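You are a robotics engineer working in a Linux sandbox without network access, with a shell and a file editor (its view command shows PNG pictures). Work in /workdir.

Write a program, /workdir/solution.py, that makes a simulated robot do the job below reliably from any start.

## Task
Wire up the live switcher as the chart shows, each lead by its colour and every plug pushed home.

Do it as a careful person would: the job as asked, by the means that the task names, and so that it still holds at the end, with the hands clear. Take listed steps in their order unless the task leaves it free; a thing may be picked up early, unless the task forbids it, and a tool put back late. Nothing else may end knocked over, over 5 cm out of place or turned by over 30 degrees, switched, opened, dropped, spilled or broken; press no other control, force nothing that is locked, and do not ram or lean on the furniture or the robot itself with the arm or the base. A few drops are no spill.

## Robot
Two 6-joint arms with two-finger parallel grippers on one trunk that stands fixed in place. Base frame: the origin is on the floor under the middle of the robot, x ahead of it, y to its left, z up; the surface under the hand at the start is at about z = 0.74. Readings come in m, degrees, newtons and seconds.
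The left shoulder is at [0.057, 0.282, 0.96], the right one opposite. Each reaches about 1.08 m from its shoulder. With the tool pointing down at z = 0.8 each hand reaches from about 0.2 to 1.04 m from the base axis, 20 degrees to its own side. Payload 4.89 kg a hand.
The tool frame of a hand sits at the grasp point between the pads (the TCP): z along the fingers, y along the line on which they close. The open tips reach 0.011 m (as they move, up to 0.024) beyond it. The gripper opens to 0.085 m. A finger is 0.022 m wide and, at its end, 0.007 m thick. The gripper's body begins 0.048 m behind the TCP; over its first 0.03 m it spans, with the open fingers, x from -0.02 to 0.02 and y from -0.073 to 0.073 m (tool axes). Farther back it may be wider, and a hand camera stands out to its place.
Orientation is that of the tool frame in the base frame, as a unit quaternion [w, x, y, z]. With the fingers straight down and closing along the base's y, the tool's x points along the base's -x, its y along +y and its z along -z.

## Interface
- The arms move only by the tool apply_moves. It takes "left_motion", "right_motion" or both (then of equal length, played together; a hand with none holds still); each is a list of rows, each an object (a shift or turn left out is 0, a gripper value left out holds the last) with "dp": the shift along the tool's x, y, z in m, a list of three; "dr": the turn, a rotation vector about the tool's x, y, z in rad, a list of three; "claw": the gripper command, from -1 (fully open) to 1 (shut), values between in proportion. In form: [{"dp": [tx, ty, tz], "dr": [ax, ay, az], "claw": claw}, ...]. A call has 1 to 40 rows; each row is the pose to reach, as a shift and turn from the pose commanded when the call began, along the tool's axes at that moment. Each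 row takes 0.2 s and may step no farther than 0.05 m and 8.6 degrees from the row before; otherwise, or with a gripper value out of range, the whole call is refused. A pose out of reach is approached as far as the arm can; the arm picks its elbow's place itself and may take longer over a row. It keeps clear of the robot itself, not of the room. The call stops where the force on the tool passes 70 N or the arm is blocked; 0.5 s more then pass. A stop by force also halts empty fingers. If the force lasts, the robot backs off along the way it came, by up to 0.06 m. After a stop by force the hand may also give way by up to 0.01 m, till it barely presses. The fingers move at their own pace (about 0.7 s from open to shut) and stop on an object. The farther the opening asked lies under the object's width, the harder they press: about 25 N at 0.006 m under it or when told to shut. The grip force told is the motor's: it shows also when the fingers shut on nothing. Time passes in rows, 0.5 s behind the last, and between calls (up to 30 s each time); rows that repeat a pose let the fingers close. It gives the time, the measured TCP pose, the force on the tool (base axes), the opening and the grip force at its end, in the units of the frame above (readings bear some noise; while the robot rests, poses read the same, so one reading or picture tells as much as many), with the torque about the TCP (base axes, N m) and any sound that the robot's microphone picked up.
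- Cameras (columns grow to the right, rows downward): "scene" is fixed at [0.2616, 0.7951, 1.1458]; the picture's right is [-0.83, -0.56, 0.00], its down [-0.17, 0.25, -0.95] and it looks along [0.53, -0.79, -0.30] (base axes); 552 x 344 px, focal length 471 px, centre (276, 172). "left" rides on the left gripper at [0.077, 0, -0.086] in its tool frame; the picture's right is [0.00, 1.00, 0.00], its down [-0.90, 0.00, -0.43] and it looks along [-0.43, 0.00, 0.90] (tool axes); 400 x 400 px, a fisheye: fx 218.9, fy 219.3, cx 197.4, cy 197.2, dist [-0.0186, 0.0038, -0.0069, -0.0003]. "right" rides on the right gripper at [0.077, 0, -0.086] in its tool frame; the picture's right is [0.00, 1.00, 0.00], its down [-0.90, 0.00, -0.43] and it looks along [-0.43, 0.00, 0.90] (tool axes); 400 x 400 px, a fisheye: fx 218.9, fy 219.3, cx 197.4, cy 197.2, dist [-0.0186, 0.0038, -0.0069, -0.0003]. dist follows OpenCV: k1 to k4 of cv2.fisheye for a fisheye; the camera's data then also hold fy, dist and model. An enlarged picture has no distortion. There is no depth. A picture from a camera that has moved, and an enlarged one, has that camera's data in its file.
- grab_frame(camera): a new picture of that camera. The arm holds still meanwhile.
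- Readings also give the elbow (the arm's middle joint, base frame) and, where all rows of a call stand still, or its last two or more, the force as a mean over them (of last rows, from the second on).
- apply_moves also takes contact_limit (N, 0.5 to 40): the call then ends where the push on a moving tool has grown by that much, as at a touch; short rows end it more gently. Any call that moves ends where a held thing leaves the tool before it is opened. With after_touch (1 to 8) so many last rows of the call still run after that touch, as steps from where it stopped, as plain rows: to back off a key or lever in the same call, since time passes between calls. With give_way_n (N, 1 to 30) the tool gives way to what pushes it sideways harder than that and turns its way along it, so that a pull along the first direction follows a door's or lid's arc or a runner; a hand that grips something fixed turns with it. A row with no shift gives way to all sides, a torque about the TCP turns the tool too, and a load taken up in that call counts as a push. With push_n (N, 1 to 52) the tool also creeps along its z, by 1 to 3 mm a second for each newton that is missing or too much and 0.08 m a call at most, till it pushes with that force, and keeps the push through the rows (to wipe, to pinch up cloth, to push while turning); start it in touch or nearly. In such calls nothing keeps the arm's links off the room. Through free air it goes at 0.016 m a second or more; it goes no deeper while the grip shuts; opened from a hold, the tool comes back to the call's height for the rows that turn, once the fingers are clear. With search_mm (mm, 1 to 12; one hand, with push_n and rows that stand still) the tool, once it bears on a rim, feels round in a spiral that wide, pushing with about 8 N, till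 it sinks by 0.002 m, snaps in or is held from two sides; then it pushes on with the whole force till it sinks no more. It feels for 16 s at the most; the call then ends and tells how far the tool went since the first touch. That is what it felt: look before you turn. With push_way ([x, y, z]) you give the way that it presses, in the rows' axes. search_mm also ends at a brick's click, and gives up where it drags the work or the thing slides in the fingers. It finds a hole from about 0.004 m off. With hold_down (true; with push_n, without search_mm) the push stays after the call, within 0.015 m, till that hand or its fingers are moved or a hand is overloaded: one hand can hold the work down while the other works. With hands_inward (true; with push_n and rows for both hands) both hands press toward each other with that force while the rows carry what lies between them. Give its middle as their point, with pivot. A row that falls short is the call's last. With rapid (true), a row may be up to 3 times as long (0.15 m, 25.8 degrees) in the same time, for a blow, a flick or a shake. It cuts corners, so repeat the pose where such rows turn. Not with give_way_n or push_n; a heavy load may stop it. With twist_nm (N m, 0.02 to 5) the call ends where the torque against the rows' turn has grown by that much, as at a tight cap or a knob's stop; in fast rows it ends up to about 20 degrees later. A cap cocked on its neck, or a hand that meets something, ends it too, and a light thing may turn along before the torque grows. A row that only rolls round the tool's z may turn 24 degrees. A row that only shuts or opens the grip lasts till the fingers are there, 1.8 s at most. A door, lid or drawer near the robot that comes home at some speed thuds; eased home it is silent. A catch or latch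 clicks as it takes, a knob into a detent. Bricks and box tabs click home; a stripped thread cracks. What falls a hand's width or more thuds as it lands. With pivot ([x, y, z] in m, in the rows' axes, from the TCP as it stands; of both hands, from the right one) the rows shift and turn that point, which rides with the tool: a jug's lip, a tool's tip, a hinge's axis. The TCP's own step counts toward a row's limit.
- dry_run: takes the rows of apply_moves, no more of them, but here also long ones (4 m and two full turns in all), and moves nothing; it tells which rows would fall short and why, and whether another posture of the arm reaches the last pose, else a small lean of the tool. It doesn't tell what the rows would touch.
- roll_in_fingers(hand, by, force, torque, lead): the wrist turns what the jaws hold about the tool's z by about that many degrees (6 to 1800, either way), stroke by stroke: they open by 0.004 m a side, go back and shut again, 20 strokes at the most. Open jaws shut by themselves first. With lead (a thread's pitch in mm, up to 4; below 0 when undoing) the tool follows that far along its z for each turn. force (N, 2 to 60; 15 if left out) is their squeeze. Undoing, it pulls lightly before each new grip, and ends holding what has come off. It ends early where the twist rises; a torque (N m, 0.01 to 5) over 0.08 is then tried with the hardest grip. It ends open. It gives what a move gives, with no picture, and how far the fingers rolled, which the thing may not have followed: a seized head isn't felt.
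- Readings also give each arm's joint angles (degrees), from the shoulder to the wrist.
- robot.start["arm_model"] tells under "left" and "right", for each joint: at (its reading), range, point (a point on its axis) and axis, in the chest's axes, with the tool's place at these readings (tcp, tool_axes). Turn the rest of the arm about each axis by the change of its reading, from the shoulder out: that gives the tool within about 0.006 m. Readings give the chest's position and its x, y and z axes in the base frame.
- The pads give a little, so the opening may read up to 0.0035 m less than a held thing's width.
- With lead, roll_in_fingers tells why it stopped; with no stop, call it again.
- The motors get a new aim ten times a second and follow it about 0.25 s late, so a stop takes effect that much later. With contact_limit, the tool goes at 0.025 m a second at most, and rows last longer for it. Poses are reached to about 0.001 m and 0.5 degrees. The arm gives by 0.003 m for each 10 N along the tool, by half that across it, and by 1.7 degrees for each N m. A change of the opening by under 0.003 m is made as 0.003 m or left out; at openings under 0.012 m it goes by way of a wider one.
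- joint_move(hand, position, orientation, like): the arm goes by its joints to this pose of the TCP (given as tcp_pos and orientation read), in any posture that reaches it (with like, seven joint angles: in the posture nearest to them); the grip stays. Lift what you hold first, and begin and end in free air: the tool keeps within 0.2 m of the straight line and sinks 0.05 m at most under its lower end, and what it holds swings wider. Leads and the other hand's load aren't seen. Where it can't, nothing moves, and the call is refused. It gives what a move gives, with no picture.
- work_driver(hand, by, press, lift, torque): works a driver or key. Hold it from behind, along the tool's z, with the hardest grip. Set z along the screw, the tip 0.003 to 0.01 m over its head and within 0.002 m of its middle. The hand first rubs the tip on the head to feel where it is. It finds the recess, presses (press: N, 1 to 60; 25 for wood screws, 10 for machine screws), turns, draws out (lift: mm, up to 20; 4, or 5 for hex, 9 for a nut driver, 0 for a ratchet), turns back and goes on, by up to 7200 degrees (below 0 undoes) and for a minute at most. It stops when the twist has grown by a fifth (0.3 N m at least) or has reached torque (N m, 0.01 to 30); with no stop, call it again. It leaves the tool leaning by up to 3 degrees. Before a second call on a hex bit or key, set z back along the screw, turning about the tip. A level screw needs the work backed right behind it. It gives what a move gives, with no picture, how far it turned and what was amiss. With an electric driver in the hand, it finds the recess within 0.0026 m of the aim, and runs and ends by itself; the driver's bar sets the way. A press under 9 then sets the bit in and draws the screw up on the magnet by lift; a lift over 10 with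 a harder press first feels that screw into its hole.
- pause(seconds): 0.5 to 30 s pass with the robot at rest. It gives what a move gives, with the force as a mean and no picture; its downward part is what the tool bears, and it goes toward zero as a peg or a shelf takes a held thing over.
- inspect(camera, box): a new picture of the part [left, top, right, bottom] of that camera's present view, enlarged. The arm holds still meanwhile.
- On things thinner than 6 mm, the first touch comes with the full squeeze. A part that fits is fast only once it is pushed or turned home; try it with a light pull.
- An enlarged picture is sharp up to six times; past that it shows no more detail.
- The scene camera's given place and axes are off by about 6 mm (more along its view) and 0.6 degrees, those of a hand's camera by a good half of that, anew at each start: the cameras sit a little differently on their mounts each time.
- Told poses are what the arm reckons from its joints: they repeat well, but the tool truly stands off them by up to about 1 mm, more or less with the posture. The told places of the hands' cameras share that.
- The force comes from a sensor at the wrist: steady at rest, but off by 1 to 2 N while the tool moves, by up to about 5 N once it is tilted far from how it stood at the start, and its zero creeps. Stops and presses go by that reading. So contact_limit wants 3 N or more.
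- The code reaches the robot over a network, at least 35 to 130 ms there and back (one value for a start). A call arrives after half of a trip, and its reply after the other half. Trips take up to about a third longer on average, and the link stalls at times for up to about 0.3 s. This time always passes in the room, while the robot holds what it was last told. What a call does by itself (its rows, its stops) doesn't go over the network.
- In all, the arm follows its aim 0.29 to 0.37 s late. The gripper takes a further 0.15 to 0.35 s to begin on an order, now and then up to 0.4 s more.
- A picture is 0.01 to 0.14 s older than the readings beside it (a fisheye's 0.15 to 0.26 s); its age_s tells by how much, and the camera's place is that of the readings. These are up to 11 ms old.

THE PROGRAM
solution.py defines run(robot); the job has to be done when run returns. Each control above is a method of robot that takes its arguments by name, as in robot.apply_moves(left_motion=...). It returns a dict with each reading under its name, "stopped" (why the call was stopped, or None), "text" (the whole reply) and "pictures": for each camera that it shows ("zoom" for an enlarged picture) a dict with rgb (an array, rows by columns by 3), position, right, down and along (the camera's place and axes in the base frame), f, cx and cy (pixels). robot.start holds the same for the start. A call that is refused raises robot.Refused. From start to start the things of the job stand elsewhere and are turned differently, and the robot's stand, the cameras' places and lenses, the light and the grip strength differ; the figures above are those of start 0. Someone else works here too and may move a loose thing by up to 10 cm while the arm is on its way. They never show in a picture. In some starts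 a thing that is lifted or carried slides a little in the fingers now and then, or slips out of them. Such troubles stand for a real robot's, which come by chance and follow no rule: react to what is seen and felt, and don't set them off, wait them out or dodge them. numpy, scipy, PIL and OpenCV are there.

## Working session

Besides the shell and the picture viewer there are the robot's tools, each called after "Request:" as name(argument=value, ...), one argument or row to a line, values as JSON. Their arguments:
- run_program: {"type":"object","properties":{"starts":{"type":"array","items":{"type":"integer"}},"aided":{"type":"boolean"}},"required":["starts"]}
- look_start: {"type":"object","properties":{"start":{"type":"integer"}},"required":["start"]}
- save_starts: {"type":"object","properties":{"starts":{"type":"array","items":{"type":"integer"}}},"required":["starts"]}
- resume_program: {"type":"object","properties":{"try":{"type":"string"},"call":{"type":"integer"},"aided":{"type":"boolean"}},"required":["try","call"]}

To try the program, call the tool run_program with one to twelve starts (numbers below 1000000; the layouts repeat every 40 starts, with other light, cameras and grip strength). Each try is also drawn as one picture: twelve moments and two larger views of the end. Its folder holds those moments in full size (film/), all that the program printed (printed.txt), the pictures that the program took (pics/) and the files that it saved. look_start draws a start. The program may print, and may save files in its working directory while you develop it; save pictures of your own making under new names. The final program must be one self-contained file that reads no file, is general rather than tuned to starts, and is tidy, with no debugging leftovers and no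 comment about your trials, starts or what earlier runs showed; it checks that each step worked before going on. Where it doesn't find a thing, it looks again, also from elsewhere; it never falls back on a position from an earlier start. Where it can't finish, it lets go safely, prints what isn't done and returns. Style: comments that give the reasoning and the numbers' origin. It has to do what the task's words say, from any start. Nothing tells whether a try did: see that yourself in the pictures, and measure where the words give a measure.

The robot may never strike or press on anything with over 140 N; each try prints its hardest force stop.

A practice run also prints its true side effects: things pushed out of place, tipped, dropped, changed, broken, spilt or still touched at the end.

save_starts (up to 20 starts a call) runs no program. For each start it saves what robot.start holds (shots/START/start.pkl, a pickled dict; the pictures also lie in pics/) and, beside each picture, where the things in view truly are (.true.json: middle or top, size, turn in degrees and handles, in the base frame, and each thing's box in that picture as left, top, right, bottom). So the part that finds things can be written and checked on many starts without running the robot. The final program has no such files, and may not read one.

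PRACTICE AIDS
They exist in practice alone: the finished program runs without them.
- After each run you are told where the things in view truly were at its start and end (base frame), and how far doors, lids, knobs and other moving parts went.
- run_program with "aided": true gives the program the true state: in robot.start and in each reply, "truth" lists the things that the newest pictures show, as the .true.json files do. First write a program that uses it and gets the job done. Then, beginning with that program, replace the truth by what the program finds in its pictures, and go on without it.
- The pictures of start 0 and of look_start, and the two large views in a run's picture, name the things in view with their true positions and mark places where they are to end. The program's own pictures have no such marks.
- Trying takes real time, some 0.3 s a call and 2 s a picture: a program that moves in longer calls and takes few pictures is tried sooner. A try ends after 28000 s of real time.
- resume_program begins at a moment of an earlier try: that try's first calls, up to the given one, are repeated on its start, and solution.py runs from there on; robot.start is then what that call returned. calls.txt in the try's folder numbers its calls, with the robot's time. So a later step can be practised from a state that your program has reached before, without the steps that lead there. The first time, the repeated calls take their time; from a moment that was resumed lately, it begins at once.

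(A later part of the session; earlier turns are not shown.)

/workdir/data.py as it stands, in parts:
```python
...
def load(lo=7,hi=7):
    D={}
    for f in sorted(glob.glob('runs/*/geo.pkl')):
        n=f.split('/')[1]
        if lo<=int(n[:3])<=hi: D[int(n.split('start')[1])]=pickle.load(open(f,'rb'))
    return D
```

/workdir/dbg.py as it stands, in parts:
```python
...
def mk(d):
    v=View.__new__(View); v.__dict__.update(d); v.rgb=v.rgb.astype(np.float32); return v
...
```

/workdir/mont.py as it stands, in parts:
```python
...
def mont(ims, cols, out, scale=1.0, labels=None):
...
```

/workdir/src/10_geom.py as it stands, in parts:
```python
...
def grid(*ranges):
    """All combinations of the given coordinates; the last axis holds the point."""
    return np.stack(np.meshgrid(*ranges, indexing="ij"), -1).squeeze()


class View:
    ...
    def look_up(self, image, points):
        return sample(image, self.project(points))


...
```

```bash
cd /workdir && cat src/40_reading.py dev/log.py dev/tol.py build.py sv.py dbg.py; ls runs; ls runs/012_start0 | head -20
```

```text
# ---------------------------------------------------------------- reading labels and the chart

def line_of_text(ink, width=None):
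    """Crops writing (1 on 0) to its extent and scales it to 14 pixels in height."""
    per_row = (ink > 0.5).sum(1)
    runs, _ = ndimage.label(per_row > 0.12 * per_row.max())
    rows = runs == 1 + np.bincount(runs, per_row)[1:].argmax()
    columns = np.flatnonzero((ink[rows] > 0.5).any(0))
    ink = ink[rows, columns[0]:columns[-1] + 1]
    width = width or max(8, round(14 * ink.shape[1] / ink.shape[0]))
    ink = blur(cv2.resize(ink, (width, 14), interpolation=cv2.INTER_AREA), 0.8)
    return (ink - ink.mean()) / (ink.std() + 1e-6)


def unlikeness(seen, phrase):
    """Mean squared difference from the phrase in plain strokes, whose letters may stretch."""
    canvas = np.zeros((70, 45 * len(phrase)), np.uint8)
    cv2.putText(canvas, phrase, (8, 55), cv2.FONT_HERSHEY_SIMPLEX, 1.6, 255, 4, cv2.LINE_AA)
    drawn = line_of_text(canvas.astype(np.float32) / 255, seen.shape[1])
    costs = np.mean((seen.T[:, None] - drawn.T) ** 2, -1)
    best = np.r_[costs[0, :2], np.full(len(costs) - 2, np.inf)]
    for column in costs[1:]:        # each column seen moves on by one drawn column, or by 0 or 2 at a price
        earlier = np.r_[np.inf, np.inf, best]
        best = column + np.min([earlier[1:-1], earlier[2:] + 0.1, earlier[:-2] + 0.1], 0)
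    return best[-2:].min() / len(costs)


def read(patch, phrases):
    """Which of the phrases a patch of one line of print shows, or None."""
    ground = np.median(np.r_[patch[0], patch[-1], patch[:, 0], patch[:, -1]])
    ink = np.abs(patch - ground)
    ink = np.clip(ink / (np.percentile(ink, 95) + 1e-6), 0, 1).astype(np.float32)
    if not (ink > 0.5).any():
        return None
    seen = line_of_text(ink)
    (first, phrase), (second, _) = sorted((unlikeness(seen, phrase), phrase) for phrase in phrases)[:2]
    return phrase if first < 0.7 and second > 1.08 * first else None


def read_label(view, socket):
    """The word between a socket's plate and the top of its device."""
    face = grid([0.0], np.arange(0.0205, -0.0205, -0.0003), np.arange(0.0275, 0.0105, -0.0003))
    return read(view.look_up(view.rgb[..., 1], socket(face)).T, LABELS)


def paper_tint(view, colour):
    paper = cv2.dilate(blur(view.rgb, 1.5), np.ones((25, 25), np.uint8))
    return tint(view.rgb, blur(paper, 6) + 1, colour)


def chart_bar(view, colour):
    """The pixel in the middle of the thick line of this colour, which is some 50 pixels long."""
    lines = cv2.blur(np.minimum(paper_tint(view, colour), 4), (45, 3))
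    score = lines - np.maximum(np.roll(lines, 7, 0), np.roll(lines, -7, 0))
    return np.array(np.unravel_index(score.argmax(), score.shape)[::-1], float)


def read_box(view, colour, phrases):
    """The text inside the frame of this colour. The hand's camera hangs upside down."""
    frame = cv2.dilate((paper_tint(view, colour) > 0.7).astype(np.uint8), np.ones((3, 3), np.uint8))
    areas, _ = ndimage.label(ndimage.binary_fill_holes(frame) & (frame == 0))
    sizes = np.bincount(areas.ravel())[1:]
    if not len(sizes) or sizes.max() < 4000:
        return None
    pixels = np.argwhere(areas == 1 + sizes.argmax())[:, ::-1]
    corners = [pixels[np.argmax(pixels @ way)] for way in ([1, 1], [-1, 1], [-1, -1], [1, -1])]
    flatten = cv2.getPerspectiveTransform(np.float32(corners), np.float32([[-2, -6], [302, -6], [302, 76], [-2, 76]]))
    return read(cv2.warpPerspective(view.rgb.mean(2), flatten, (300, 70)), phrases)


# ---- development logging only
import pickle, time as _time
_run = run
_L = {'views': [], 'T': {}, 'n': 0, 't': 0}
def _say(*a): print(f"[{_L['n']} t={_L['t']:.0f}]", *a)
def _f(p): return '(' + ' '.join(f'{x:.4f}' for x in p) + ')'
def _pose(P):
    e = Rotation.from_matrix(P.R).as_euler('ZYX', degrees=True)
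    return f"{_f(P.p)} y{e[0]:.1f} p{e[1]:.1f} r{e[2]:.1f}"
def _truth(name, near):
    c = [t for t in _L.get('last', []) if t['name'] == name]
    if not c: return ''
    t = min(c, key=lambda t: np.linalg.norm(np.array(t['centre']) - near))
    return f"TRUE {t['centre']} y{t['yaw']+90:.0f} tilt{t['tilt']}"
def _keep(tag, view, **k):
    d = dict(view.__dict__); d['rgb'] = d['rgb'].astype(np.uint8); _L['views'].append((tag, _L['n'], d, k))
def run(robot):
    class R:
        start = robot.start; Refused = robot.Refused
        def __getattr__(s, name):
            def call(**k):
                r = getattr(robot, name)(**k); _L['n'] += 1; _L['t'] = r.get('t', _L['t'])
                if 'truth' in r and r.get('pictures'): _L['last'] = r['truth']
                extra = [l for l in r.get('text', '').splitlines() if 'heard' in l or 'search' in l or 'felt' in l or 'short' in l or 'left the' in l]
                if 'push_n' in k or extra or (r.get('stopped') and k.get('contact_limit', 9) > 4):
                    h = 'left' if 'left_motion' in k else 'right'
                    _say('  call', name, {a: b for a, b in k.items() if 'motion' not in a and a != 'push_way'}, r.get(h + '_tcp_pos'), r.get(h + '_wrist_force'), str(r.get('stopped'))[:90], [e[:220] for e in extra])
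                return r
            return call
    g = globals()
    def wrap(name, after, owner=None):
        f = getattr(owner, name) if owner else g[name]
        def w(*a, **k):
            r = f(*a, **k); after(r, *a, **k); return r
        setattr(owner, name, w) if owner else g.__setitem__(name, w)
    names = {HDMI: 'HDMI', USB: 'USB', JACK: 'JACK'}
    def a_lying(r, view, image, kind, near, *a, **k): _keep('lying', view, kind=names[kind], pose=(r[0].p, r[0].R), share=r[1], image=np.float16(image))
    wrap('find_lying_plug', a_lying)
    def a_held(r, view, image, kind, tool, expected):
        P = tool * r[0]; _keep('held', view, kind=names[kind], pose=(P.p, P.R), share=r[1], image=np.float16(image), tool=(tool.p, tool.R), expected=(expected.p, expected.R))
        c = P([(kind.tip - BOOT) / 2, 0, 0]); d = expected.inverse() * r[0]
        _say(f'  held {r[1]:.2f} mid', _pose(Pose(c, P.R)), 'chg', (d.p * 1000).round(1), _truth(_L['col'] + ' plug', c))
    wrap('held_plug', a_held)
    def a_sock(r, view, kind, guess, within):
        if within > .003: _say(f'  socket {r[1]:.2f}', _pose(r[0]), 'chg', ((r[0].p - guess.p) * 1000).round(1)); _keep('sock', view, kind=names[kind], pose=(r[0].p, r[0].R), share=r[1])
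    wrap('fit_socket', a_sock)
    wrap('calibrate', lambda r, s, h: _say('calib', h.side, (h.camera_shift * 1000).round(1), h.desk_colour), Job)
    wrap('find_sockets', lambda r, s: _say('sockets', '; '.join(f"{n.replace('SWITCHER','sw')} {k.pose.p[0]:.3f} {k.pose.p[1]:.3f} {k.pose.yaw:.0f}" for n, k in s.sockets.items())), Job)
    wrap('survey', lambda r, s, *a, **k: _say('survey', '; '.join(c[0] + ' ' + ', '.join(f"{p.p[0]:.3f} {p.p[1]:.3f} {p.yaw:.0f}" + (' EDGE' if abs(p.R[2,1]) > .7 else '') for p in ps) for c, ps in s.spots.items())), Job)
    wrap('look_around', lambda r, h: _keep('survey', r, side=h.side), Hand)
    _pick = Job.pick
    def pick(s, hand, colour, plug, *a, **k):
        _L['col'] = colour; _say('PICK', hand.side, colour, _pose(plug)); r = _pick(s, hand, colour, plug, *a, **k)
        _say('  picked z', f'{hand.pose.p[2]:.4f} gap {hand.gap}', _pose(hand.pose * r)); return r
    Job.pick = pick
    wrap('insert', lambda r, s, h, c, k, *a: _say('  PLUGGED', c, [n for n in s.sockets if s.sockets[n] is k], _f(k.pose.p)), Job)
    try: _run(R())
    finally:
        pickle.dump(_L['views'], open('views.pkl', 'wb')); _say('cpu', round(_time.process_time()))

def run(robot):
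    h=Hand.__new__(Hand); h.robot=robot; h.side='right'; h.heard_snap=False; h.take(robot.start)
    P=h.pose
    base=Pose([P.p[0]+0.017,P.p[1],P.p[2]],P.R)
    def tr():
        T=robot.grab_frame(camera='right')['truth']
        return [(t['centre'],t['yaw'],t['tilt']) for t in T if (t['name']=='orange plug' and t['centre'][2]>.76)]+[t['centre'] for t in T if t['name']=='switcher']
    for dy,dz in [(0,3),(0,-5),(0,2),(0,-4),(3,-1),(0,1),(0,-3),(2,-1),(0,0),(0,-2)]:
        s=base.shifted([0,dy/1000,dz/1000]); h.move(s); h.move(s); a=h.pose.p; h.heard_snap=False
        h.move(s.shifted([0.013,0,0]),pace=0.001,contact_limit=3)
        h.play([{}]*10,push_n=20,push_way=(h.pose.R.T@[1,0,0]).tolist())
        print(dy,dz,((a-base.p)*1000).round(1),'->',((h.pose.p-base.p)*1000).round(1),h.force,h.heard_snap,tr())
        if h.heard_snap:
            h.move(h.pose.shifted([-0.02,0,0]),pace=.002,contact_limit=4); print('   pull4',((h.pose.p-base.p)*1000).round(1),h.force,bool(h.stopped))
        h.move(h.pose.shifted([-0.02,0,0]),pace=.002,contact_limit=25); print('   out',((h.pose.p-base.p)*1000).round(1),h.force,bool(h.stopped))
        if h.stopped: break
import sys,glob
# usage: build.py [devfile...]  -> solution.py
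parts=[open(f).read() for f in sorted(glob.glob('src/*.py'))]+[open(f).read() for f in sys.argv[1:]]
open('solution.py','w').write(''.join(parts))
compile(open('solution.py').read(),'solution.py','exec')
# sv.py RUNDIR tag [from to] -> v/a.png
from dbg import *
import sys,pickle
V=pickle.load(open(f'runs/{sys.argv[1]}/views.pkl','rb')); tags=sys.argv[2].split(',')
lo,hi=(int(sys.argv[3]),int(sys.argv[4])) if len(sys.argv)>3 else (0,9999)
K={'HDMI':HDMI,'USB':USB,'JACK':JACK}; ims=[];L=[]
for t,n,d,k in V:
    if t in tags and lo<=n<=hi:
        v=mk(d); im=np.ascontiguousarray(v.rgb[...,::-1].astype(np.uint8))
        if 'pose' in k: im=draw(v,(hole_outline if t=='sock' else plug_outline)(K[k['kind']]),Pose(*k['pose']))
        if 'pts' in k:
            for q in v.project(k['pts']): cv2.circle(im,tuple(np.round(q).astype(int)),1,(255,0,255),-1)
        ims.append(im[::-1,::-1].copy()); L.append(f"{n} {k.get('share',0):.2f}")
n=len(ims); cols=4 if n<=12 else 6
mont(ims[:30],cols,'v/a.png',1.0 if n<=12 else .68,L); print(n)
import glob
for f in sorted(glob.glob('src/[0-4]*.py')): exec(open(f).read())
from mont import mont
def draw(v,outline,pose,col=(255,0,255),im=None):
    im=np.ascontiguousarray(v.rgb[...,::-1].astype(np.uint8)) if im is None else im
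    p,n=outline(v,pose); q=v.project(pose(p))
    for a,b in zip(q,n):
        cv2.line(im,tuple(np.round(a*16).astype(int)),tuple(np.round((a+2*b)*16).astype(int)),col,1,cv2.LINE_AA,4)
    return im
KIND={'yellow':HDMI,'blue':HDMI,'green':JACK,'orange':USB}
def mk(d):
    v=View.__new__(View); v.__dict__.update(d); v.rgb=v.rgb.astype(np.float32); return v
def show(v): return v.rgb[::-1,::-1,::-1].astype(np.uint8).copy()
003_start0
004_start0
005_start0
006_start0
007_start0
007_start1
007_start11
007_start13
007_start16
007_start19
007_start21
007_start25
007_start27
007_start3
007_start6
007_start8
008_start0
008_start19
008_start27
008_start42
008_start45
008_start8
009_start19
010_start19
011_start27
011_start42
011_start45
011_start8
012_start0
013_start0
014_start0
calls.txt
film
film.png
pics
printed.txt
solution.py
views.pkl
```

View /workdir/start0/pics/000_scene.png

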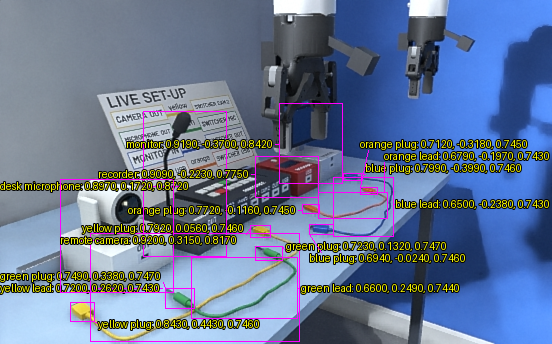

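View /workdir/runs/012_start0/film.png

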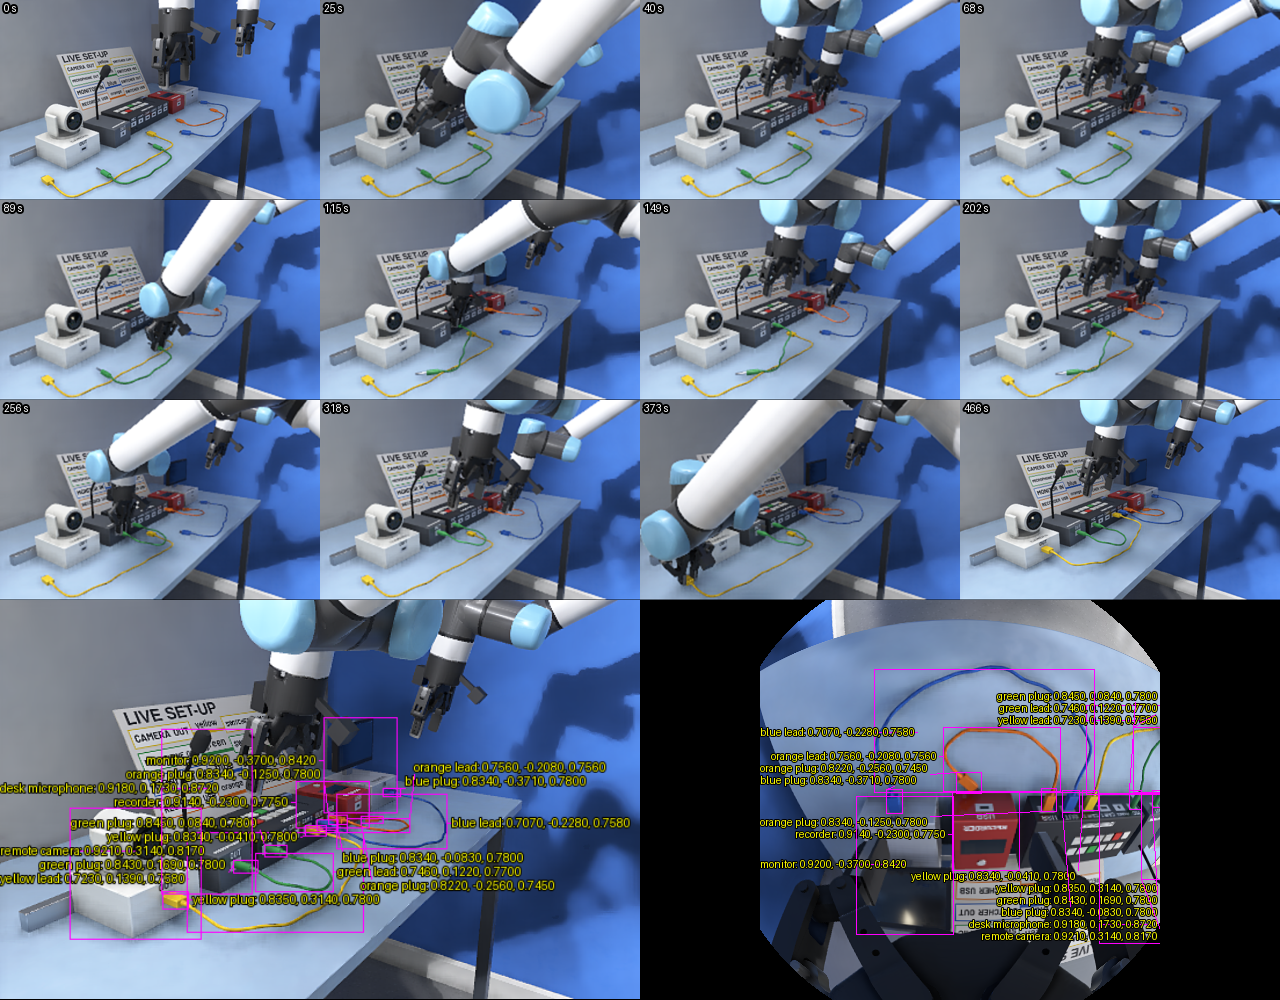

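```bash
cd /workdir && cut -c1-230 runs/012_start0/printed.txt | head -120; cat data.py mont.py; ls shots | tr '\n' ' '
```

```text
[2 t=2] calib left [-0.9 -1.2 -2.5] [173.57004 204.57837 244.07214]
[5 t=5] calib right [ 2.4 -1.4 -1.5] [160.86612 180.92984 218.13916]
[26 t=20] sockets sw CAM 1 0.850 -0.000 -0; sw CAM 2 0.849 -0.042 -1; sw MIC 0.851 0.084 -1; MICROPHONE OUT 0.830 0.167 3; sw PHONES 0.851 0.042 -0; CAMERA OUT 0.854 0.316 -0; sw OUT 0.849 -0.084 -0; RECORDER USB 0.837 -0.220 -2; 
chart: CAMERA OUT - yellow - SWITCHER CAM 2
chart: RECORDER USB - orange - SWITCHER USB
chart: MICROPHONE OUT - green - SWITCHER MIC
chart: MONITOR IN - blue - SWITCHER OUT
[51 t=32] survey y 0.793 0.056 -8, 0.846 0.444 -8; o 0.771 -0.116 -16, 0.712 -0.318 -18; g 0.741 0.340 -13, 0.713 0.134 -11; b 0.694 -0.022 14, 0.799 -0.399 15
[51 t=32] PICK right orange (0.7714 -0.1156 0.7442) y-16.4 p0.9 r-0.3
[57 t=48]   picked z 0.7669 gap 0.0168 (0.7727 -0.1164 0.7440) y-17.4 p1.5 r-0.2
[59 t=54]   held 0.68 mid (0.7916 -0.1260 0.7811) y-0.6 p0.1 r0.3 chg [ 0.5 -0.1  0.6] TRUE [0.791, -0.126, 0.782] y0 tilt91
[59 t=54]   socket 0.98 (0.8486 -0.1251 0.7800) y0.0 p-0.0 r-0.0 chg [ 1.6  1.  -0. ]
[61 t=56]   held 0.68 mid (0.8008 -0.1253 0.7800) y0.5 p0.2 r-0.1 chg [-0.6  0.   0.4] TRUE [0.801, -0.126, 0.78] y1 tilt92
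[61 t=56]   socket 1.00 (0.8486 -0.1251 0.7800) y0.0 p-0.0 r-0.0 chg [-0.   0.1 -0. ]
[65 t=68]   call apply_moves {'push_n': 25, 'search_mm': 3} [0.829, -0.1255, 0.8032] [-4.7, 0.6, 0.2] stopped in row 10 (right hand): it sank and bears again, or is held from two sides; the co ['heard: snap']
[67 t=72]   PLUGGED orange ['SWITCHER USB'] (0.8510 -0.1254 0.7797)
[79 t=76] survey y 0.793 0.055 -8, 0.847 0.443 -8; o 0.712 -0.339 -35; g 0.741 0.340 -13, 0.713 0.134 -11; b 0.694 -0.023 14, 0.799 -0.399 16
[79 t=76] PICK left green (0.7131 0.1339 0.7480) y-11.2 p-0.3 r-0.0
[85 t=93]   picked z 0.7667 gap 0.014 (0.7140 0.1331 0.7469) y-11.6 p-1.0 r0.1
[87 t=101]   held 0.66 mid (0.7827 0.0859 0.7825) y-0.8 p1.0 r-0.1 chg [-2.6  0.3  2. ] TRUE [0.785, 0.086, 0.781] y0 tilt88
[87 t=101]   socket 0.97 (0.8504 0.0833 0.7800) y-1.0 p-0.0 r-0.0 chg [-0.7 -0.7 -0. ]
[89 t=103]   held 0.70 mid (0.7929 0.0850 0.7801) y-1.1 p0.4 r-0.0 chg [ 0.7  0.  -0.4] TRUE [0.794, 0.085, 0.779] y-1 tilt89
[89 t=103]   socket 1.00 (0.8501 0.0836 0.7800) y-1.0 p-0.0 r-0.0 chg [-0.3  0.3 -0. ]
[93 t=115]   call apply_moves {'push_n': 25, 'search_mm': 3} [0.8326, 0.0837, 0.7996] [-1.6, -0.5, 2.0] stopped in row 10 (left hand): it sank and bears again, or is held from two sides; the com ['heard: snap']
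[95 t=119]   PLUGGED green ['SWITCHER MIC'] (0.8524 0.0844 0.7789)
[105 t=123] survey y 0.794 0.056 -8, 0.847 0.444 -8; o 0.712 -0.338 -35; g 0.732 0.324 43; b 0.693 -0.019 14 EDGE, 0.799 -0.399 16
[105 t=123] PICK right orange (0.7120 -0.3382 0.7436) y-35.2 p1.1 r-0.3
[111 t=138]   picked z 0.7673 gap 0.0168 (0.7130 -0.3381 0.7437) y-34.9 p2.0 r0.0
[113 t=149]   held 0.69 mid (0.7827 -0.2194 0.7813) y-2.3 p-0.2 r0.0 chg [ 0.1 -0.   1.5] TRUE [0.782, -0.22, 0.782] y-2 tilt92
[113 t=149]   socket 0.94 (0.8387 -0.2201 0.7800) y-2.0 p-0.0 r0.0 chg [ 1.4  0.3 -0. ]
[115 t=151]   held 0.67 mid (0.7912 -0.2188 0.7801) y-2.2 p-0.4 r0.0 chg [ 0.1 -0.  -0.1] TRUE [0.79, -0.219, 0.781] y-2 tilt92
[115 t=151]   socket 1.00 (0.8386 -0.2202 0.7800) y-2.0 p-0.0 r0.0 chg [-0.  -0.2 -0. ]
[119 t=168]   call apply_moves {'push_n': 25, 'search_mm': 3} [0.8264, -0.2244, 0.8048] [-3.3, -0.1, 0.7] stopped in row 10 (right hand): it sank and bears again, or is held from two sides; the co []
[120 t=185]   call apply_moves {'push_n': 25, 'search_mm': 3} [0.826, -0.228, 0.8051] [-9.3, 3.8, -5.3] None []
[121 t=202]   call apply_moves {'push_n': 25, 'search_mm': 3} [0.8263, -0.2279, 0.8056] [-6.9, 3.4, -5.9] None []
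[122 t=203]   call apply_moves {'contact_limit': 8} [0.822, -0.229, 0.806] [-5.4, -0.1, -4.7] stopped in row 4 (right hand): the force on the tool changed by as much as was asked; the  []
[123 t=204]   call apply_moves {'contact_limit': 8} [0.8167, -0.2291, 0.8059] [-4.5, -0.4, -4.0] stopped in row 2 (right hand): the force on the tool changed by as much as was asked; the  []
again: the orange plug didn't snap home
[138 t=213] survey y 0.793 0.055 -8, 0.846 0.443 -8; o 0.822 -0.255 42; g 0.732 0.324 43; b 0.694 -0.023 14, 0.799 -0.399 16
[138 t=213] PICK left green (0.7319 0.3235 0.7470) y43.2 p0.3 r0.0
[144 t=228]   picked z 0.7711 gap 0.0137 (0.7306 0.3240 0.7468) y43.0 p0.6 r-0.3
[146 t=239]   held 0.69 mid (0.7634 0.1634 0.7803) y3.6 p-0.6 r-0.1 chg [ 0.4  0.2 -0.4] TRUE [0.762, 0.164, 0.781] y4 tilt88
[146 t=239]   socket 0.88 (0.8283 0.1666 0.7800) y3.0 p-0.0 r0.0 chg [-1.2 -0.7 -0. ]
[148 t=241]   held 0.73 mid (0.7709 0.1641 0.7792) y3.3 p-0.7 r0.4 chg [ 0.3  0.1 -0.2] TRUE [0.77, 0.164, 0.78] y4 tilt88
[148 t=241]   socket 1.00 (0.8277 0.1667 0.7800) y3.0 p-0.0 r0.0 chg [-0.6  0.1 -0. ]
[152 t=256]   call apply_moves {'push_n': 25, 'search_mm': 3} [0.8321, 0.1676, 0.8029] [-1.0, -0.7, 0.5] stopped in row 10 (left hand): it sank and bears again, or is held from two sides; the com ['heard: snap']
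[154 t=260]   PLUGGED green ['MICROPHONE OUT'] (0.8517 0.1694 0.7746)
[164 t=264] survey y 0.847 0.444 -8, 0.793 0.055 -8; o 0.822 -0.255 42; b 0.694 -0.023 14, 0.799 -0.399 16
[164 t=264] PICK right blue (0.7988 -0.3987 0.7455) y15.5 p0.0 r-0.0
[170 t=279]   picked z 0.7667 gap 0.0199 (0.7991 -0.3994 0.7458) y15.4 p0.5 r0.1
[172 t=285]   held 0.43 mid (0.7893 -0.3693 0.7821) y-0.1 p-0.5 r0.0 chg [-2.7  0.4  2.1] TRUE [0.793, -0.37, 0.781] y1 tilt91
[172 t=285]   socket 0.95 (0.8485 -0.3701 0.7800) y0.0 p-0.0 r-0.0 chg [ 1.3 -0.  -0. ]
[174 t=287]   held 0.54 mid (0.8034 -0.3704 0.7786) y-0.2 p2.3 r-0.4 chg [ 2.6 -0.1 -1.2] TRUE [0.804, -0.371, 0.778] y0 tilt90
[174 t=287]   socket 1.00 (0.8489 -0.3701 0.7800) y0.0 p-0.0 r0.0 chg [ 0.4  0.1 -0. ]
[177 t=289]   held 0.57 mid (0.7997 -0.3698 0.7817) y-0.3 p1.0 r-0.1 chg [-1.3  0.1  1.1] TRUE [0.802, -0.37, 0.78] y0 tilt92
[177 t=289]   socket 1.00 (0.8493 -0.3701 0.7800) y0.0 p-0.0 r0.0 chg [ 0.4 -0.  -0. ]
[180 t=290]   held 0.50 mid (0.8023 -0.3706 0.7793) y0.2 p0.2 r-0.2 chg [ 0.2 -0.  -0.1] TRUE [0.804, -0.371, 0.778] y1 tilt93
[180 t=290]   socket 1.00 (0.8486 -0.3702 0.7800) y0.0 p-0.0 r0.0 chg [-0.7 -0.1 -0. ]
[184 t=302]   call apply_moves {'push_n': 25, 'search_mm': 3} [0.8272, -0.37, 0.801] [-2.2, 0.0, -0.2] stopped in row 10 (right hand): it sank and bears again, or is held from two sides; the co ['heard: snap']
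[186 t=306]   PLUGGED blue ['MONITOR IN'] (0.8492 -0.3696 0.7803)
[194 t=310] survey y 0.847 0.444 -7, 0.793 0.055 -8; o 0.822 -0.254 42; b 0.694 -0.019 2
[194 t=310] PICK right blue (0.6936 -0.0190 0.7459) y1.8 p-0.2 r1.6
[202 t=327]   picked z 0.7668 gap 0.0199 (0.6927 -0.0206 0.7468) y2.0 p1.0 r-0.3
[204 t=337]   held 0.51 mid (0.7906 -0.0821 0.7818) y-0.1 p-1.3 r0.1 chg [-2.8  0.3  1.9] TRUE [0.795, -0.083, 0.779] y0 tilt91
[204 t=337]   socket 1.00 (0.8501 -0.0830 0.7800) y-0.5 p-0.0 r-0.0 chg [ 0.9  0.7 -0. ]
[207 t=339]   held 0.59 mid (0.8051 -0.0829 0.7785) y-0.9 p2.6 r-0.0 chg [ 3.  -0.1 -1.3] TRUE [0.807, -0.084, 0.778] y-1 tilt90
[207 t=339]   socket 0.97 (0.8497 -0.0830 0.7800) y-0.5 p-0.0 r-0.0 chg [-0.3  0.1 -0. ]
[210 t=340]   held 0.62 mid (0.8012 -0.0823 0.7808) y-0.5 p1.6 r0.2 chg [-1.5  0.1  1.1] TRUE [0.804, -0.083, 0.779] y0 tilt92
[210 t=340]   socket 0.98 (0.8493 -0.0829 0.7800) y-0.5 p-0.0 r-0.0 chg [-0.5  0.  -0. ]
[214 t=351]   call apply_moves {'push_n': 25, 'search_mm': 3} [0.8267, -0.083, 0.8007] [-2.9, 0.7, 1.4] stopped in row 10 (right hand): it sank and bears again, or is held from two sides; the co ['heard: snap']
[216 t=354]   PLUGGED blue ['SWITCHER OUT'] (0.8482 -0.0828 0.7810)
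[223 t=360] survey y 0.847 0.444 -8, 0.793 0.055 -8; o 0.822 -0.254 42
[223 t=360] PICK left yellow (0.8469 0.4436 0.7451) y-8.1 p-0.5 r-1.5
[229 t=373]   picked z 0.7664 gap 0.0199 (0.8436 0.4433 0.7466) y-7.7 p1.5 r0.1
[231 t=384]   held 0.52 mid (0.7968 0.3165 0.7811) y-0.7 p2.0 r0.0 chg [-0.9  0.1  0.8] TRUE [0.798, 0.317, 0.78] y0 tilt91
[231 t=384]   socket 0.97 (0.8500 0.3140 0.7800) y-0.5 p-0.0 r0.0 chg [-3.6 -2.1 -0. ]
[233 t=386]   held 0.40 mid (0.8011 0.3140 0.7818) y-0.1 p0.9 r0.0 chg [-1.1 -0.1  0.8] TRUE [0.803, 0.315, 0.779] y0 tilt93
[233 t=386]   socket 1.00 (0.8510 0.3139 0.7800) y-0.5 p-0.0 r0.0 chg [ 0.9 -0.2 -0. ]
[235 t=387]   held 0.43 mid (0.8040 0.3137 0.7793) y-0.7 p-0.6 r-0.1 chg [ 0.5 -0.2 -0.4] TRUE [0.806, 0.315, 0.778] y-1 tilt94
[235 t=387]   socket 0.98 (0.8500 0.3138 0.7800) y-0.5 p-0.0 r0.0 chg [-1.  -0.1 -0. ]
[239 t=399]   call apply_moves {'push_n': 25, 'search_mm': 3} [0.829, 0.3132, 0.8008] [-3.2, 0.2, 2.0] stopped in row 10 (left hand): it sank and bears again, or is held from two sides; the com ['heard: snap']
[241 t=403]   PLUGGED yellow ['CAMERA OUT'] (0.8499 0.3134 0.7805)
[247 t=407] survey y 0.794 0.047 34; o 0.822 -0.254 42
[247 t=407] PICK left yellow (0.7938 0.0468 0.7457) y34.1 p0.3 r1.1
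[253 t=420]   picked z 0.7663 gap 0.0199 (0.7941 0.0465 0.7464) y34.5 p1.0 r-0.1
[255 t=429]   held 0.57 mid (0.7929 -0.0407 0.7810) y-1.0 p1.6 r-0.0 chg [-0.8  0.1  0.5] TRUE [0.794, -0.04, 0.78] y-1 tilt91
[255 t=429]   socket 1.00 (0.8507 -0.0423 0.7800) y-1.0 p-0.0 r0.0 chg [ 1.3 -0.4 -0. ]
[257 t=430]   held 0.49 mid (0.8029 -0.0415 0.7807) y-1.0 p0.3 r-0.1 chg [-0.5  0.   0.4] TRUE [0.804, -0.041, 0.779] y-1 tilt92
[257 t=430]   socket 0.98 (0.8507 -0.0422 0.7800) y-1.0 p-0.0 r0.0 chg [ 0.1  0.1 -0. ]
[261 t=444]   call apply_moves {'push_n': 25, 'search_mm': 3} [0.8279, -0.0411, 0.801] [-2.7, -0.5, 1.1] stopped in row 10 (left hand): it sank and bears again, or is held from two sides; the com ['heard: snap']
[263 t=448]   PLUGGED yellow ['SWITCHER CAM 2'] (0.8496 -0.0419 0.7807)
[268 t=453] survey o 0.822 -0.254 42
again: no plug can be taken
[273 t=457] survey o 0.822 -0.255 42
again: no plug can be taken
[279 t=461] survey o 0.822 -0.254 42
again: no plug can be taken
[281 t=466] cpu 39
import pickle,glob
def load(lo=7,hi=7):
    D={}
    for f in sorted(glob.glob('runs/*/geo.pkl')):
        n=f.split('/')[1]
        if lo<=int(n[:3])<=hi: D[int(n.split('start')[1])]=pickle.load(open(f,'rb'))
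    return D
import sys, numpy as np, cv2
def mont(ims, cols, out, scale=1.0, labels=None):
    ims=[cv2.imread(i) if isinstance(i,str) else i for i in ims]
    ims=[cv2.resize(i,None,fx=scale,fy=scale,interpolation=cv2.INTER_CUBIC if scale>1 else cv2.INTER_AREA) if scale!=1 else i.copy() for i in ims]
    h=max(i.shape[0] for i in ims); w=max(i.shape[1] for i in ims)
    rows=(len(ims)+cols-1)//cols
    M=np.zeros((rows*h,cols*w,3),np.uint8)
    for k,i in enumerate(ims):
        if i.ndim==2: i=cv2.cvtColor(i,cv2.COLOR_GRAY2BGR)
        if labels: cv2.putText(i,str(labels[k]),(4,14),0,0.5,(0,255,255),1)
        M[k//cols*h:k//cols*h+i.shape[0],k%cols*w:k%cols*w+i.shape[1]]=i
    cv2.imwrite(out,M)
if __name__=='__main__':
    mont(sys.argv[4:],int(sys.argv[2]),sys.argv[1],float(sys.argv[3]),[s.split('/')[-1] for s in sys.argv[4:]])
0 1 10 11 12 13 14 15 16 17 18 19 2 20 21 22 23 24 25 26 27 28 29 3 4 5 6 7 8 9 
```

```bash
cd /workdir && cat dev/collect.py; for f in t9.py t10.py t11.py; do echo "## $f"; cat $f; done
```

```text
import pickle
def run(robot):
    out={}; T={}
    def keep(tag,h,v): 
        v.rgb=v.rgb.astype(np.uint8); out.setdefault(tag,[]).append((h.side,dict(v.__dict__),(h.pose.p,h.pose.R))); v.rgb=v.rgb.astype(np.float32); return v
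    ins=robot.inspect
    def insp(**k):
        r=ins(**k)
        for t in r.get('truth',[]): T[t['name']]=t
        return r
    robot.inspect=insp
    H={s:Hand(robot,s) for s in('left','right')}
    for t in robot.start['truth']: T[t['name']]=t
    for h in H.values():
        h.go(Pose([0.64,0.25*h.outward,0.86],tool_axes(0,0)))
        v=keep('fingers',h,h.look(h.pose.p,0.055)); o,sh=camera_offset(v,h.pose,h.gap); h.camera_shift=o; print(h.side,o.round(4),round(sh,2))
        for y in (0.40,0.13):
            h.go(Pose([0.69,y*h.outward,0.92],tool_axes(0,38)))
            v=keep('sockets',h,h.look([0.86,y*h.outward,0.79],0.19))
            for sc,pl,k in socket_spots(v,.74):
                if sc>.3 and abs(pl[1]-v.place[1])<.145: keep('socket',h,h.look(pl,0.05)); out.setdefault('spot',[]).append((sc,pl,k.round))
        if h.side=='right':
            sw=T['switcher']['centre']
            h.go(Pose([sw[0]-.2,sw[1],1.03],tool_axes(0,60)))
            keep('chart',h,h.look([sw[0]+.2,sw[1],.88],.26))
            for dy in(.105,-.105):
                for z in(.92,.83): keep('chartbox',h,h.look([sw[0]+.2,sw[1]+dy,z],.11))
        h.go(Pose([0.55,0.4*h.outward,1.0],tool_axes(0,0)))
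    out['truth']=list(T.values())
    pickle.dump(out,open('geo.pkl','wb'))
## t9.py
from dbg import *
import pickle,itertools
P=pickle.load(open('patches.pkl','rb'))
def seenof(patch):
    ground = np.median(np.r_[patch[0], patch[-1], patch[:, 0], patch[:, -1]]); ink = np.abs(patch - ground)
    return line_of_text(np.clip(ink / (np.percentile(ink, 95) + 1e-6), 0, 1).astype(np.float32))
def un(seen,phrase,th,price):
    canvas = np.zeros((70, 45 * len(phrase)), np.uint8)
    cv2.putText(canvas, phrase, (8, 55), cv2.FONT_HERSHEY_SIMPLEX, 1.6, 255, th, cv2.LINE_AA)
    drawn = line_of_text(canvas.astype(np.float32) / 255, seen.shape[1])
    costs = np.mean((seen.T[:, None] - drawn.T) ** 2, -1)
    best = np.r_[costs[0, :2], np.full(len(costs) - 2, np.inf)]
    for column in costs[1:]:
        earlier = np.r_[np.inf, np.inf, best]
        best = column + np.min([earlier[1:-1], earlier[2:] + price, earlier[:-2] + price], 0)
    return best[-2:].min() / len(costs)
for th,price,sp in itertools.product((4,6),(.1,.3),(0,1)):
    R={}
    for p,ph,t in P:
        s=seenof(p); c={q:un(s,q.replace(' ','') if sp else q,th,price) for q in ph}
        R.setdefault(t,[]).append((c[t],min(v for k,v in c.items() if k!=t)/c[t]))
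    print(th,price,sp,' '.join(f"{t[-7:]}:{max(a for a,b in r):.2f}/{min(b for a,b in r):.2f}" for t,r in R.items() if min(b for a,b in r)<2.2))
## t10.py
from dbg import *
import pickle,sys
V=pickle.load(open('runs/012_start0/views.pkl','rb')); K={'HDMI':HDMI,'USB':USB,'JACK':JACK}
DC={'left':np.array([173.6,204.6,244]),'right':np.array([160.9,180.9,218])}
def chroma(rgb,dc,col):
    a=np.radians(HUES[col][0]); n=rgb/dc
    return (n[...,0]-n[...,1])*np.cos(a)+(n[...,2]-n[...,1])*np.sin(a)
ims=[];first=None;lastn=0
for t,n,d,k in V:
    if t!='held': continue
    v=mk(d); kind=K[k['kind']]; tool=Pose(*k['tool'])
    if n-lastn>10: first=Pose(*k['expected'])
    lastn=n
    col={'USB':'orange','JACK':'green'}.get(k['kind'],'blue' if 170<n<220 else 'yellow'); dc=DC['left' if col in('yellow','green') else 'right']
    c=chroma(v.rgb,dc,col); c=c/np.percentile(v.look_up(c,(tool*first)(body_points(kind)*.6)),70)
    out=[]
    for im,lf in ((c,.08),(np.sqrt(np.clip(c,0.02,1)),.08),(np.clip(c,0,.6),.06)):
        po,sh=fit_pose(v,im.astype(np.float32),plug_outline(kind),tool*first,[0.003,0.0007,0.003,1e-6 if kind.round else .01,.06,.015],(0.003,0.002,0.001,0.0006,0.0004),lf)
        e=(tool*first).inverse()*po; out.append(f"{sh:.2f} {(e.p*1000).round(1)} p{np.degrees(Rotation.from_matrix(e.R).as_rotvec()[1]):.1f}")
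        if len(out)==1: p0=po
    print(n,col[0],' | '.join(out))
    if n in(59,87,115,146,172,204,231,255): ims+=[cv2.resize(x[::-1,::-1][170:390,90:310],None,fx=1.8,fy=1.8) for x in (draw(v,plug_outline(kind),p0),cv2.cvtColor(np.uint8(np.clip(c*180+30,0,255)),cv2.COLOR_GRAY2BGR))]
mont(ims,4,'v/a.png')
## t11.py
from dbg import *
import dbg,pickle,sys,itertools,dataclasses
V=pickle.load(open('runs/012_start0/views.pkl','rb')); K={'HDMI':HDMI,'USB':USB,'JACK':JACK}
DC={'left':np.array([173.6,204.6,244]),'right':np.array([160.9,180.9,218])}
def chroma(rgb,dc,col):
    a=np.radians(HUES[col][0]); n=rgb/dc
    return (n[...,0]-n[...,1])*np.cos(a)+(n[...,2]-n[...,1])*np.sin(a)
def mkbody(rounding):
  def body_points(kind):
    ball = np.array([[np.cos(a)*np.cos(b),np.sin(a)*np.cos(b),np.sin(b)] for a in np.radians(range(0,360,30)) for b in np.radians((-90,-60,-30,0,30,60,90))])*rounding
    half = np.array([kind.length, kind.width, kind.height]) / 2 - rounding
    core = np.vstack([ring(side * half[0], half[1], half[2]) for side in (-1, 1)]) if kind.round else grid([-1, 1], [-1, 1], [-1, 1]).reshape(-1, 3) * half
    return (core[:, None] + ball).reshape(-1, 3)
  return body_points
J=[];first=None;lastn=0
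for t,n,d,k in V:
    if t!='held': continue
    v=mk(d); kind=K[k['kind']]; tool=Pose(*k['tool'])
    if n-lastn>10: first=Pose(*k['expected']); new=True
    else: new=n in(177,210)
    lastn=n
    col={'USB':'orange','JACK':'green'}.get(k['kind'],'blue' if 170<n<220 else 'yellow'); dc=DC['left' if col in('yellow','green') else 'right']
    c=chroma(v.rgb,dc,col); c=c/np.percentile(v.look_up(c,(tool*first)(body_points(kind)*.6)),70)
    if new: J.append((n,col,v,kind,tool*first,c.astype(np.float32)))
for rd,clip in itertools.product((.0013,.002),(.7,2)):
    dbg.body_points=mkbody(rd); out=[]
    for n,col,v,kind,g,c in J:
        o=plug_outline(kind)
        def outline(view,pose):
            p,nn=o(view,pose); keep=(np.abs(p[:,0])>kind.length/2-.004); return p[keep],nn[keep]
        po,sh=fit_pose(v,np.minimum(c,clip),outline,g,[0.003,0.0007,0.003,1e-6 if kind.round else .01,.06,.015],(0.003,0.002,0.001,0.0006,0.0004),.08)
        e=g.inverse()*po; out.append(f"{col[0]} {sh:.2f} {e.p[0]*1000:.1f},{e.p[2]*1000:.1f} p{np.degrees(Rotation.from_matrix(e.R).as_rotvec()[1]):.1f}")
    print(rd,clip,' | '.join(out))
```

```bash
cd /workdir && cat > t12.py <<'E'
from dbg import *
import data
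D=data.load(7,7)
print({k:len(v) for k,v in D.items()})
d=D[3]
print(type(d), [ (x[0],type(x[1]), len(x)) for x in d][:40] if isinstance(d,list) else d.keys())
E
python3 t12.py
```

```text
{0: 7, 1: 7, 11: 7, 13: 7, 16: 7, 19: 7, 21: 7, 25: 7, 27: 7, 3: 7, 6: 7, 8: 7}
<class 'dict'> dict_keys(['fingers', 'survey', 'plug', 'sockets', 'chart', 'chartf', 'truth'])
```

```bash
cd /workdir && cat > t12.py <<'E'
from dbg import *
import data
D=data.load(7,7)
ims=[];L=[]
for s in (3,13,19,21,25,8):
    d=D[s]
    for side,vd,tp in d['survey']:
        v=mk(vd)
        pl=grid(np.arange(0.95,0.56,-0.0012),np.arange(0.3,-0.3,-0.0012)+v.place[1],[.745])
        ims.append(np.uint8(v.look_up(v.rgb,pl))[...,::-1]); L.append(f'{s} {side}')
    print(s,len(d['survey']),len(d['plug']),v.place)
mont(ims[:12],4,'v/a.png',.8,L)
E
python3 t12.py
```

```text
Traceback (most recent call last):
  File "/workdir/t12.py", line 9, in <module>
    pl=grid(np.arange(0.95,0.56,-0.0012),np.arange(0.3,-0.3,-0.0012)+v.place[1],[.745])
                                                                     ^^^^^^^
AttributeError: 'View' object has no attribute 'place'
```

View /workdir/v/a.png

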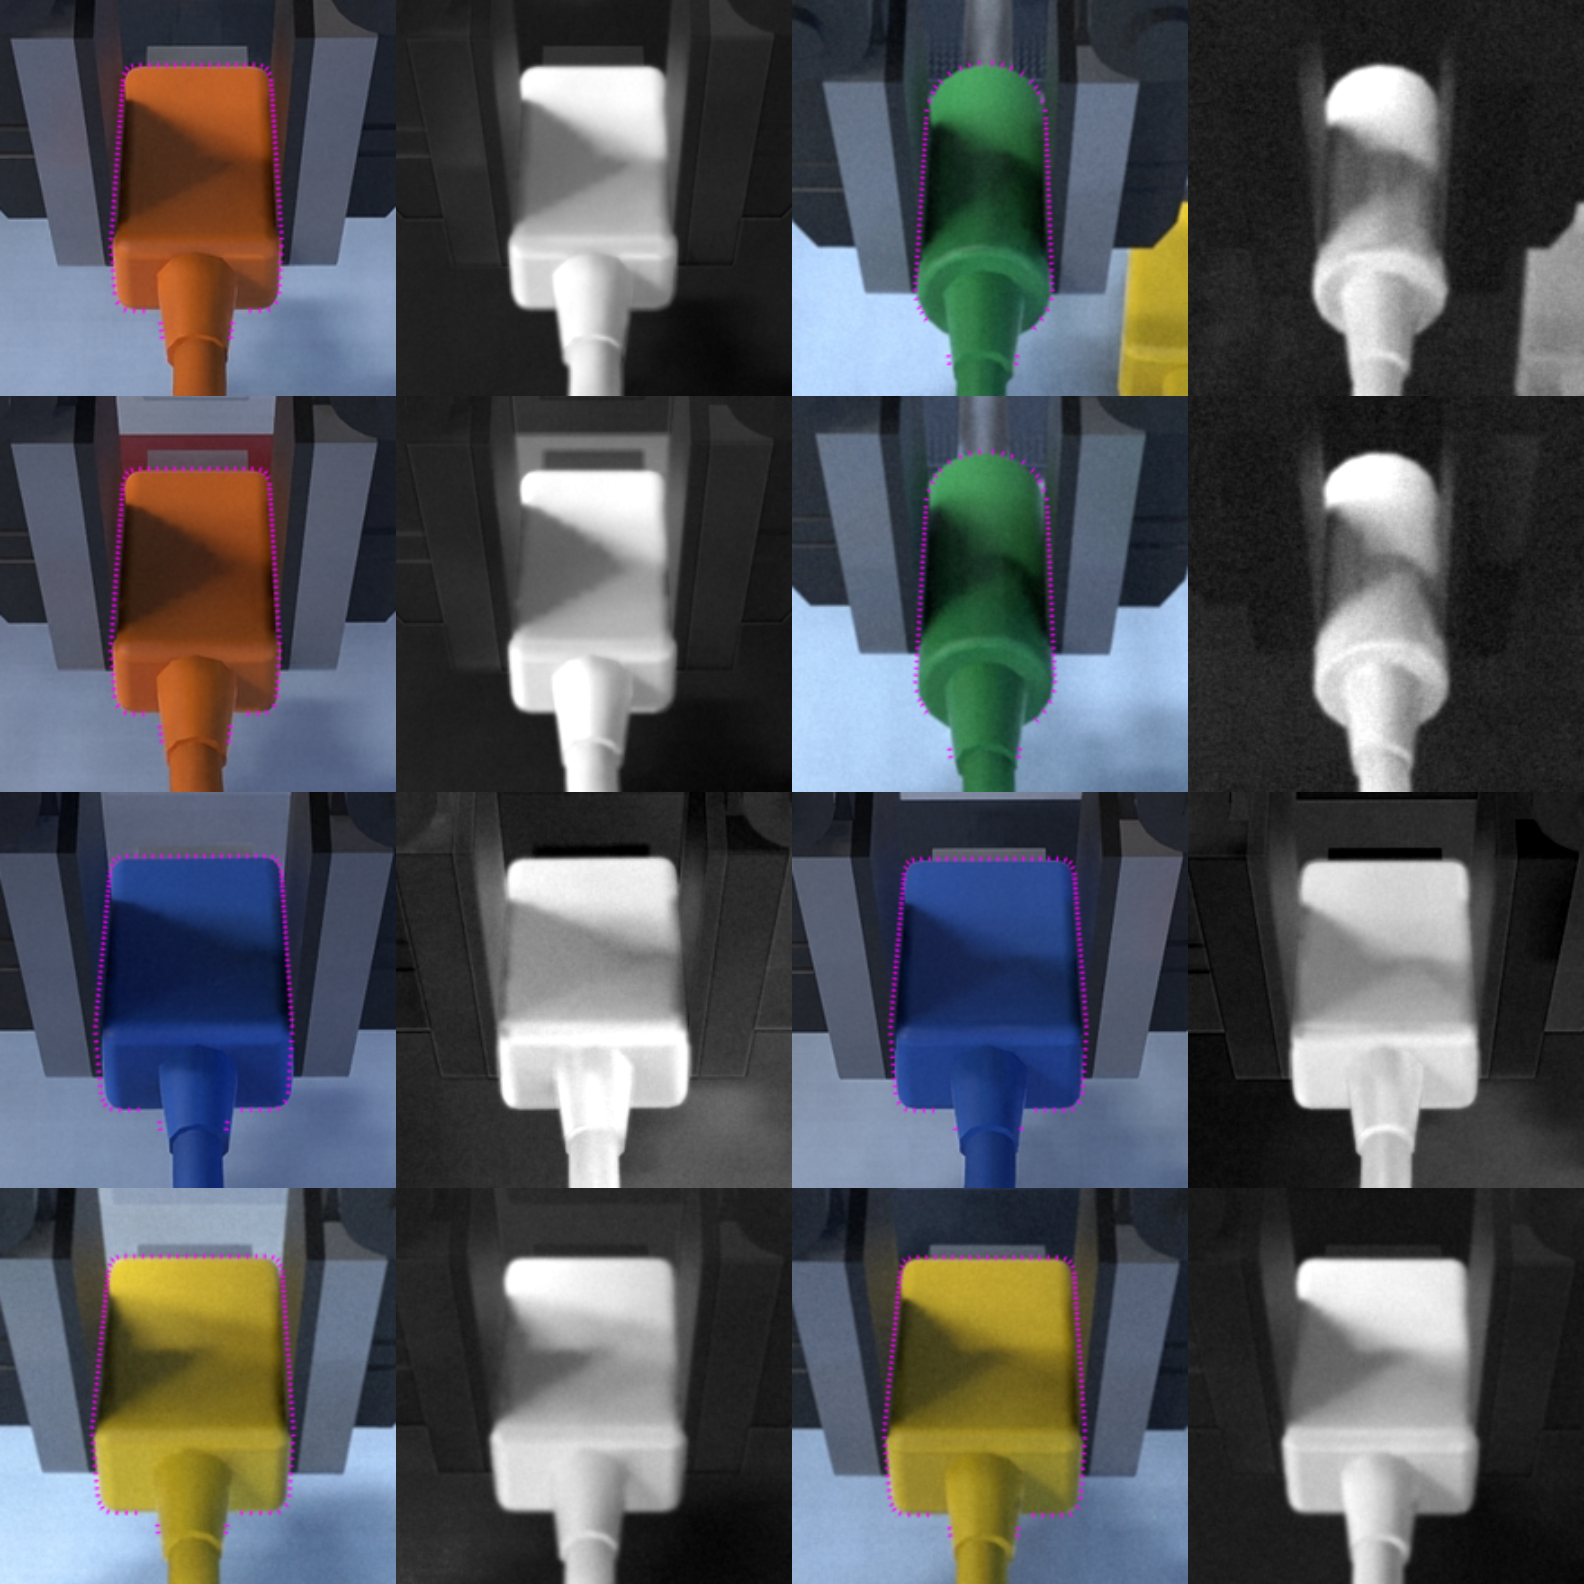

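```bash
cd /workdir && cat > t12.py <<'E'
from dbg import *
import data
D=data.load(7,7)
print(D[3]['survey'][0][1].keys(), len(D[3]['survey']), len(D[3]['plug']), len(D[3]['plug'][0]))
E
python3 t12.py; grep -l "'plug'" t*.py; cat t4.py | head -30
```

```text
dict_keys(['position', 'right', 'down', 'along', 'f', 'cx', 'cy', 'fy', 'dist', 'model', 'age_s', 'rgb']) 2 8 3
t1.py
t12.py
from dbg import *
import pickle,dataclasses
from scipy.optimize import least_squares
OFF=pickle.load(open('off.pkl','rb'))
S={c:[] for c in KIND}
D=pickle.load(open('runs/004_start0/geo.pkl','rb'))[24:]
for i,(tag,c,(p,R)) in enumerate(D): S[['yellow','green','orange'][i//3]].append((c,R,np.array([(0.792,0.056,0.746),(0.723-.009,0.132,0.747),(0.772,-0.116,0.745)][i//3])))
D=pickle.load(open('runs/005_start0/geo.pkl','rb')); S['yellow'].append((D[0][1],D[0][2][1],np.array((0.792,0.056,0.746))))
D=[d for d in pickle.load(open('runs/006_start0/geo.pkl','rb')) if d[0]=='down']; S['green'].append((D[0][1],D[0][2][1],np.array((0.74,0.34,0.747)))); S['orange'].append((D[1][1],D[1][2][1],np.array((0.712,-.318,0.745))))
for col in ('yellow','green','orange'):
  for clip in (1.5,2.5,9):
    k=KIND[col]; h='right' if col=='orange' else 'left'; rows=[]
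    for c,R,P in S[col]:
        v=View(c,R@OFF[0,h]); im=tint(v.rgb,np.array([154,180,212.] if h=='left' else [125,141,170.]),col)
        po,sh=find_lying_plug(v,im,k,P,.74); po=Pose([*po.p[:2],.74+k.height/2],turn('z',po.yaw))
        po,sh=fit_pose(v,np.minimum(im,clip),plug_outline(k),po,[.003,.003,1e-6,1e-6,.03 if k.round else 1e-6,.1],(.002,.001,.001),.5)
        pts,n=plug_outline(k)(v,po); m=pts[:,0]>-k.length/2-1e-5; pts=pts[m]; n=n[m]; q=v.project(po(pts)); off,fall=edge_offsets(np.minimum(im,clip),q,n,8)
        rows.append((v,po,pts,n,q+off[:,None]*n))
    def res(x):
        r=[]
        for j,(v,po,pts,n,e) in enumerate(rows):
            y=x[3+4*j:7+4*j]; sc=1+x[:3]/np.array([k.length,k.width,k.height])
            if k.round: sc[2]=sc[1]
            r.append(((v.project(po.nudged([y[0],y[1],0,0,y[3]*k.round,y[2]])(pts*sc))-e)*n).sum(1))
        return np.concatenate(r)
    r=least_squares(res,np.zeros(3+4*len(rows)),loss='cauchy',f_scale=.7,x_scale=1e-3)
    print(col,clip,(r.x[:3]*1000).round(2),np.median(np.abs(r.fun)).round(2))
```

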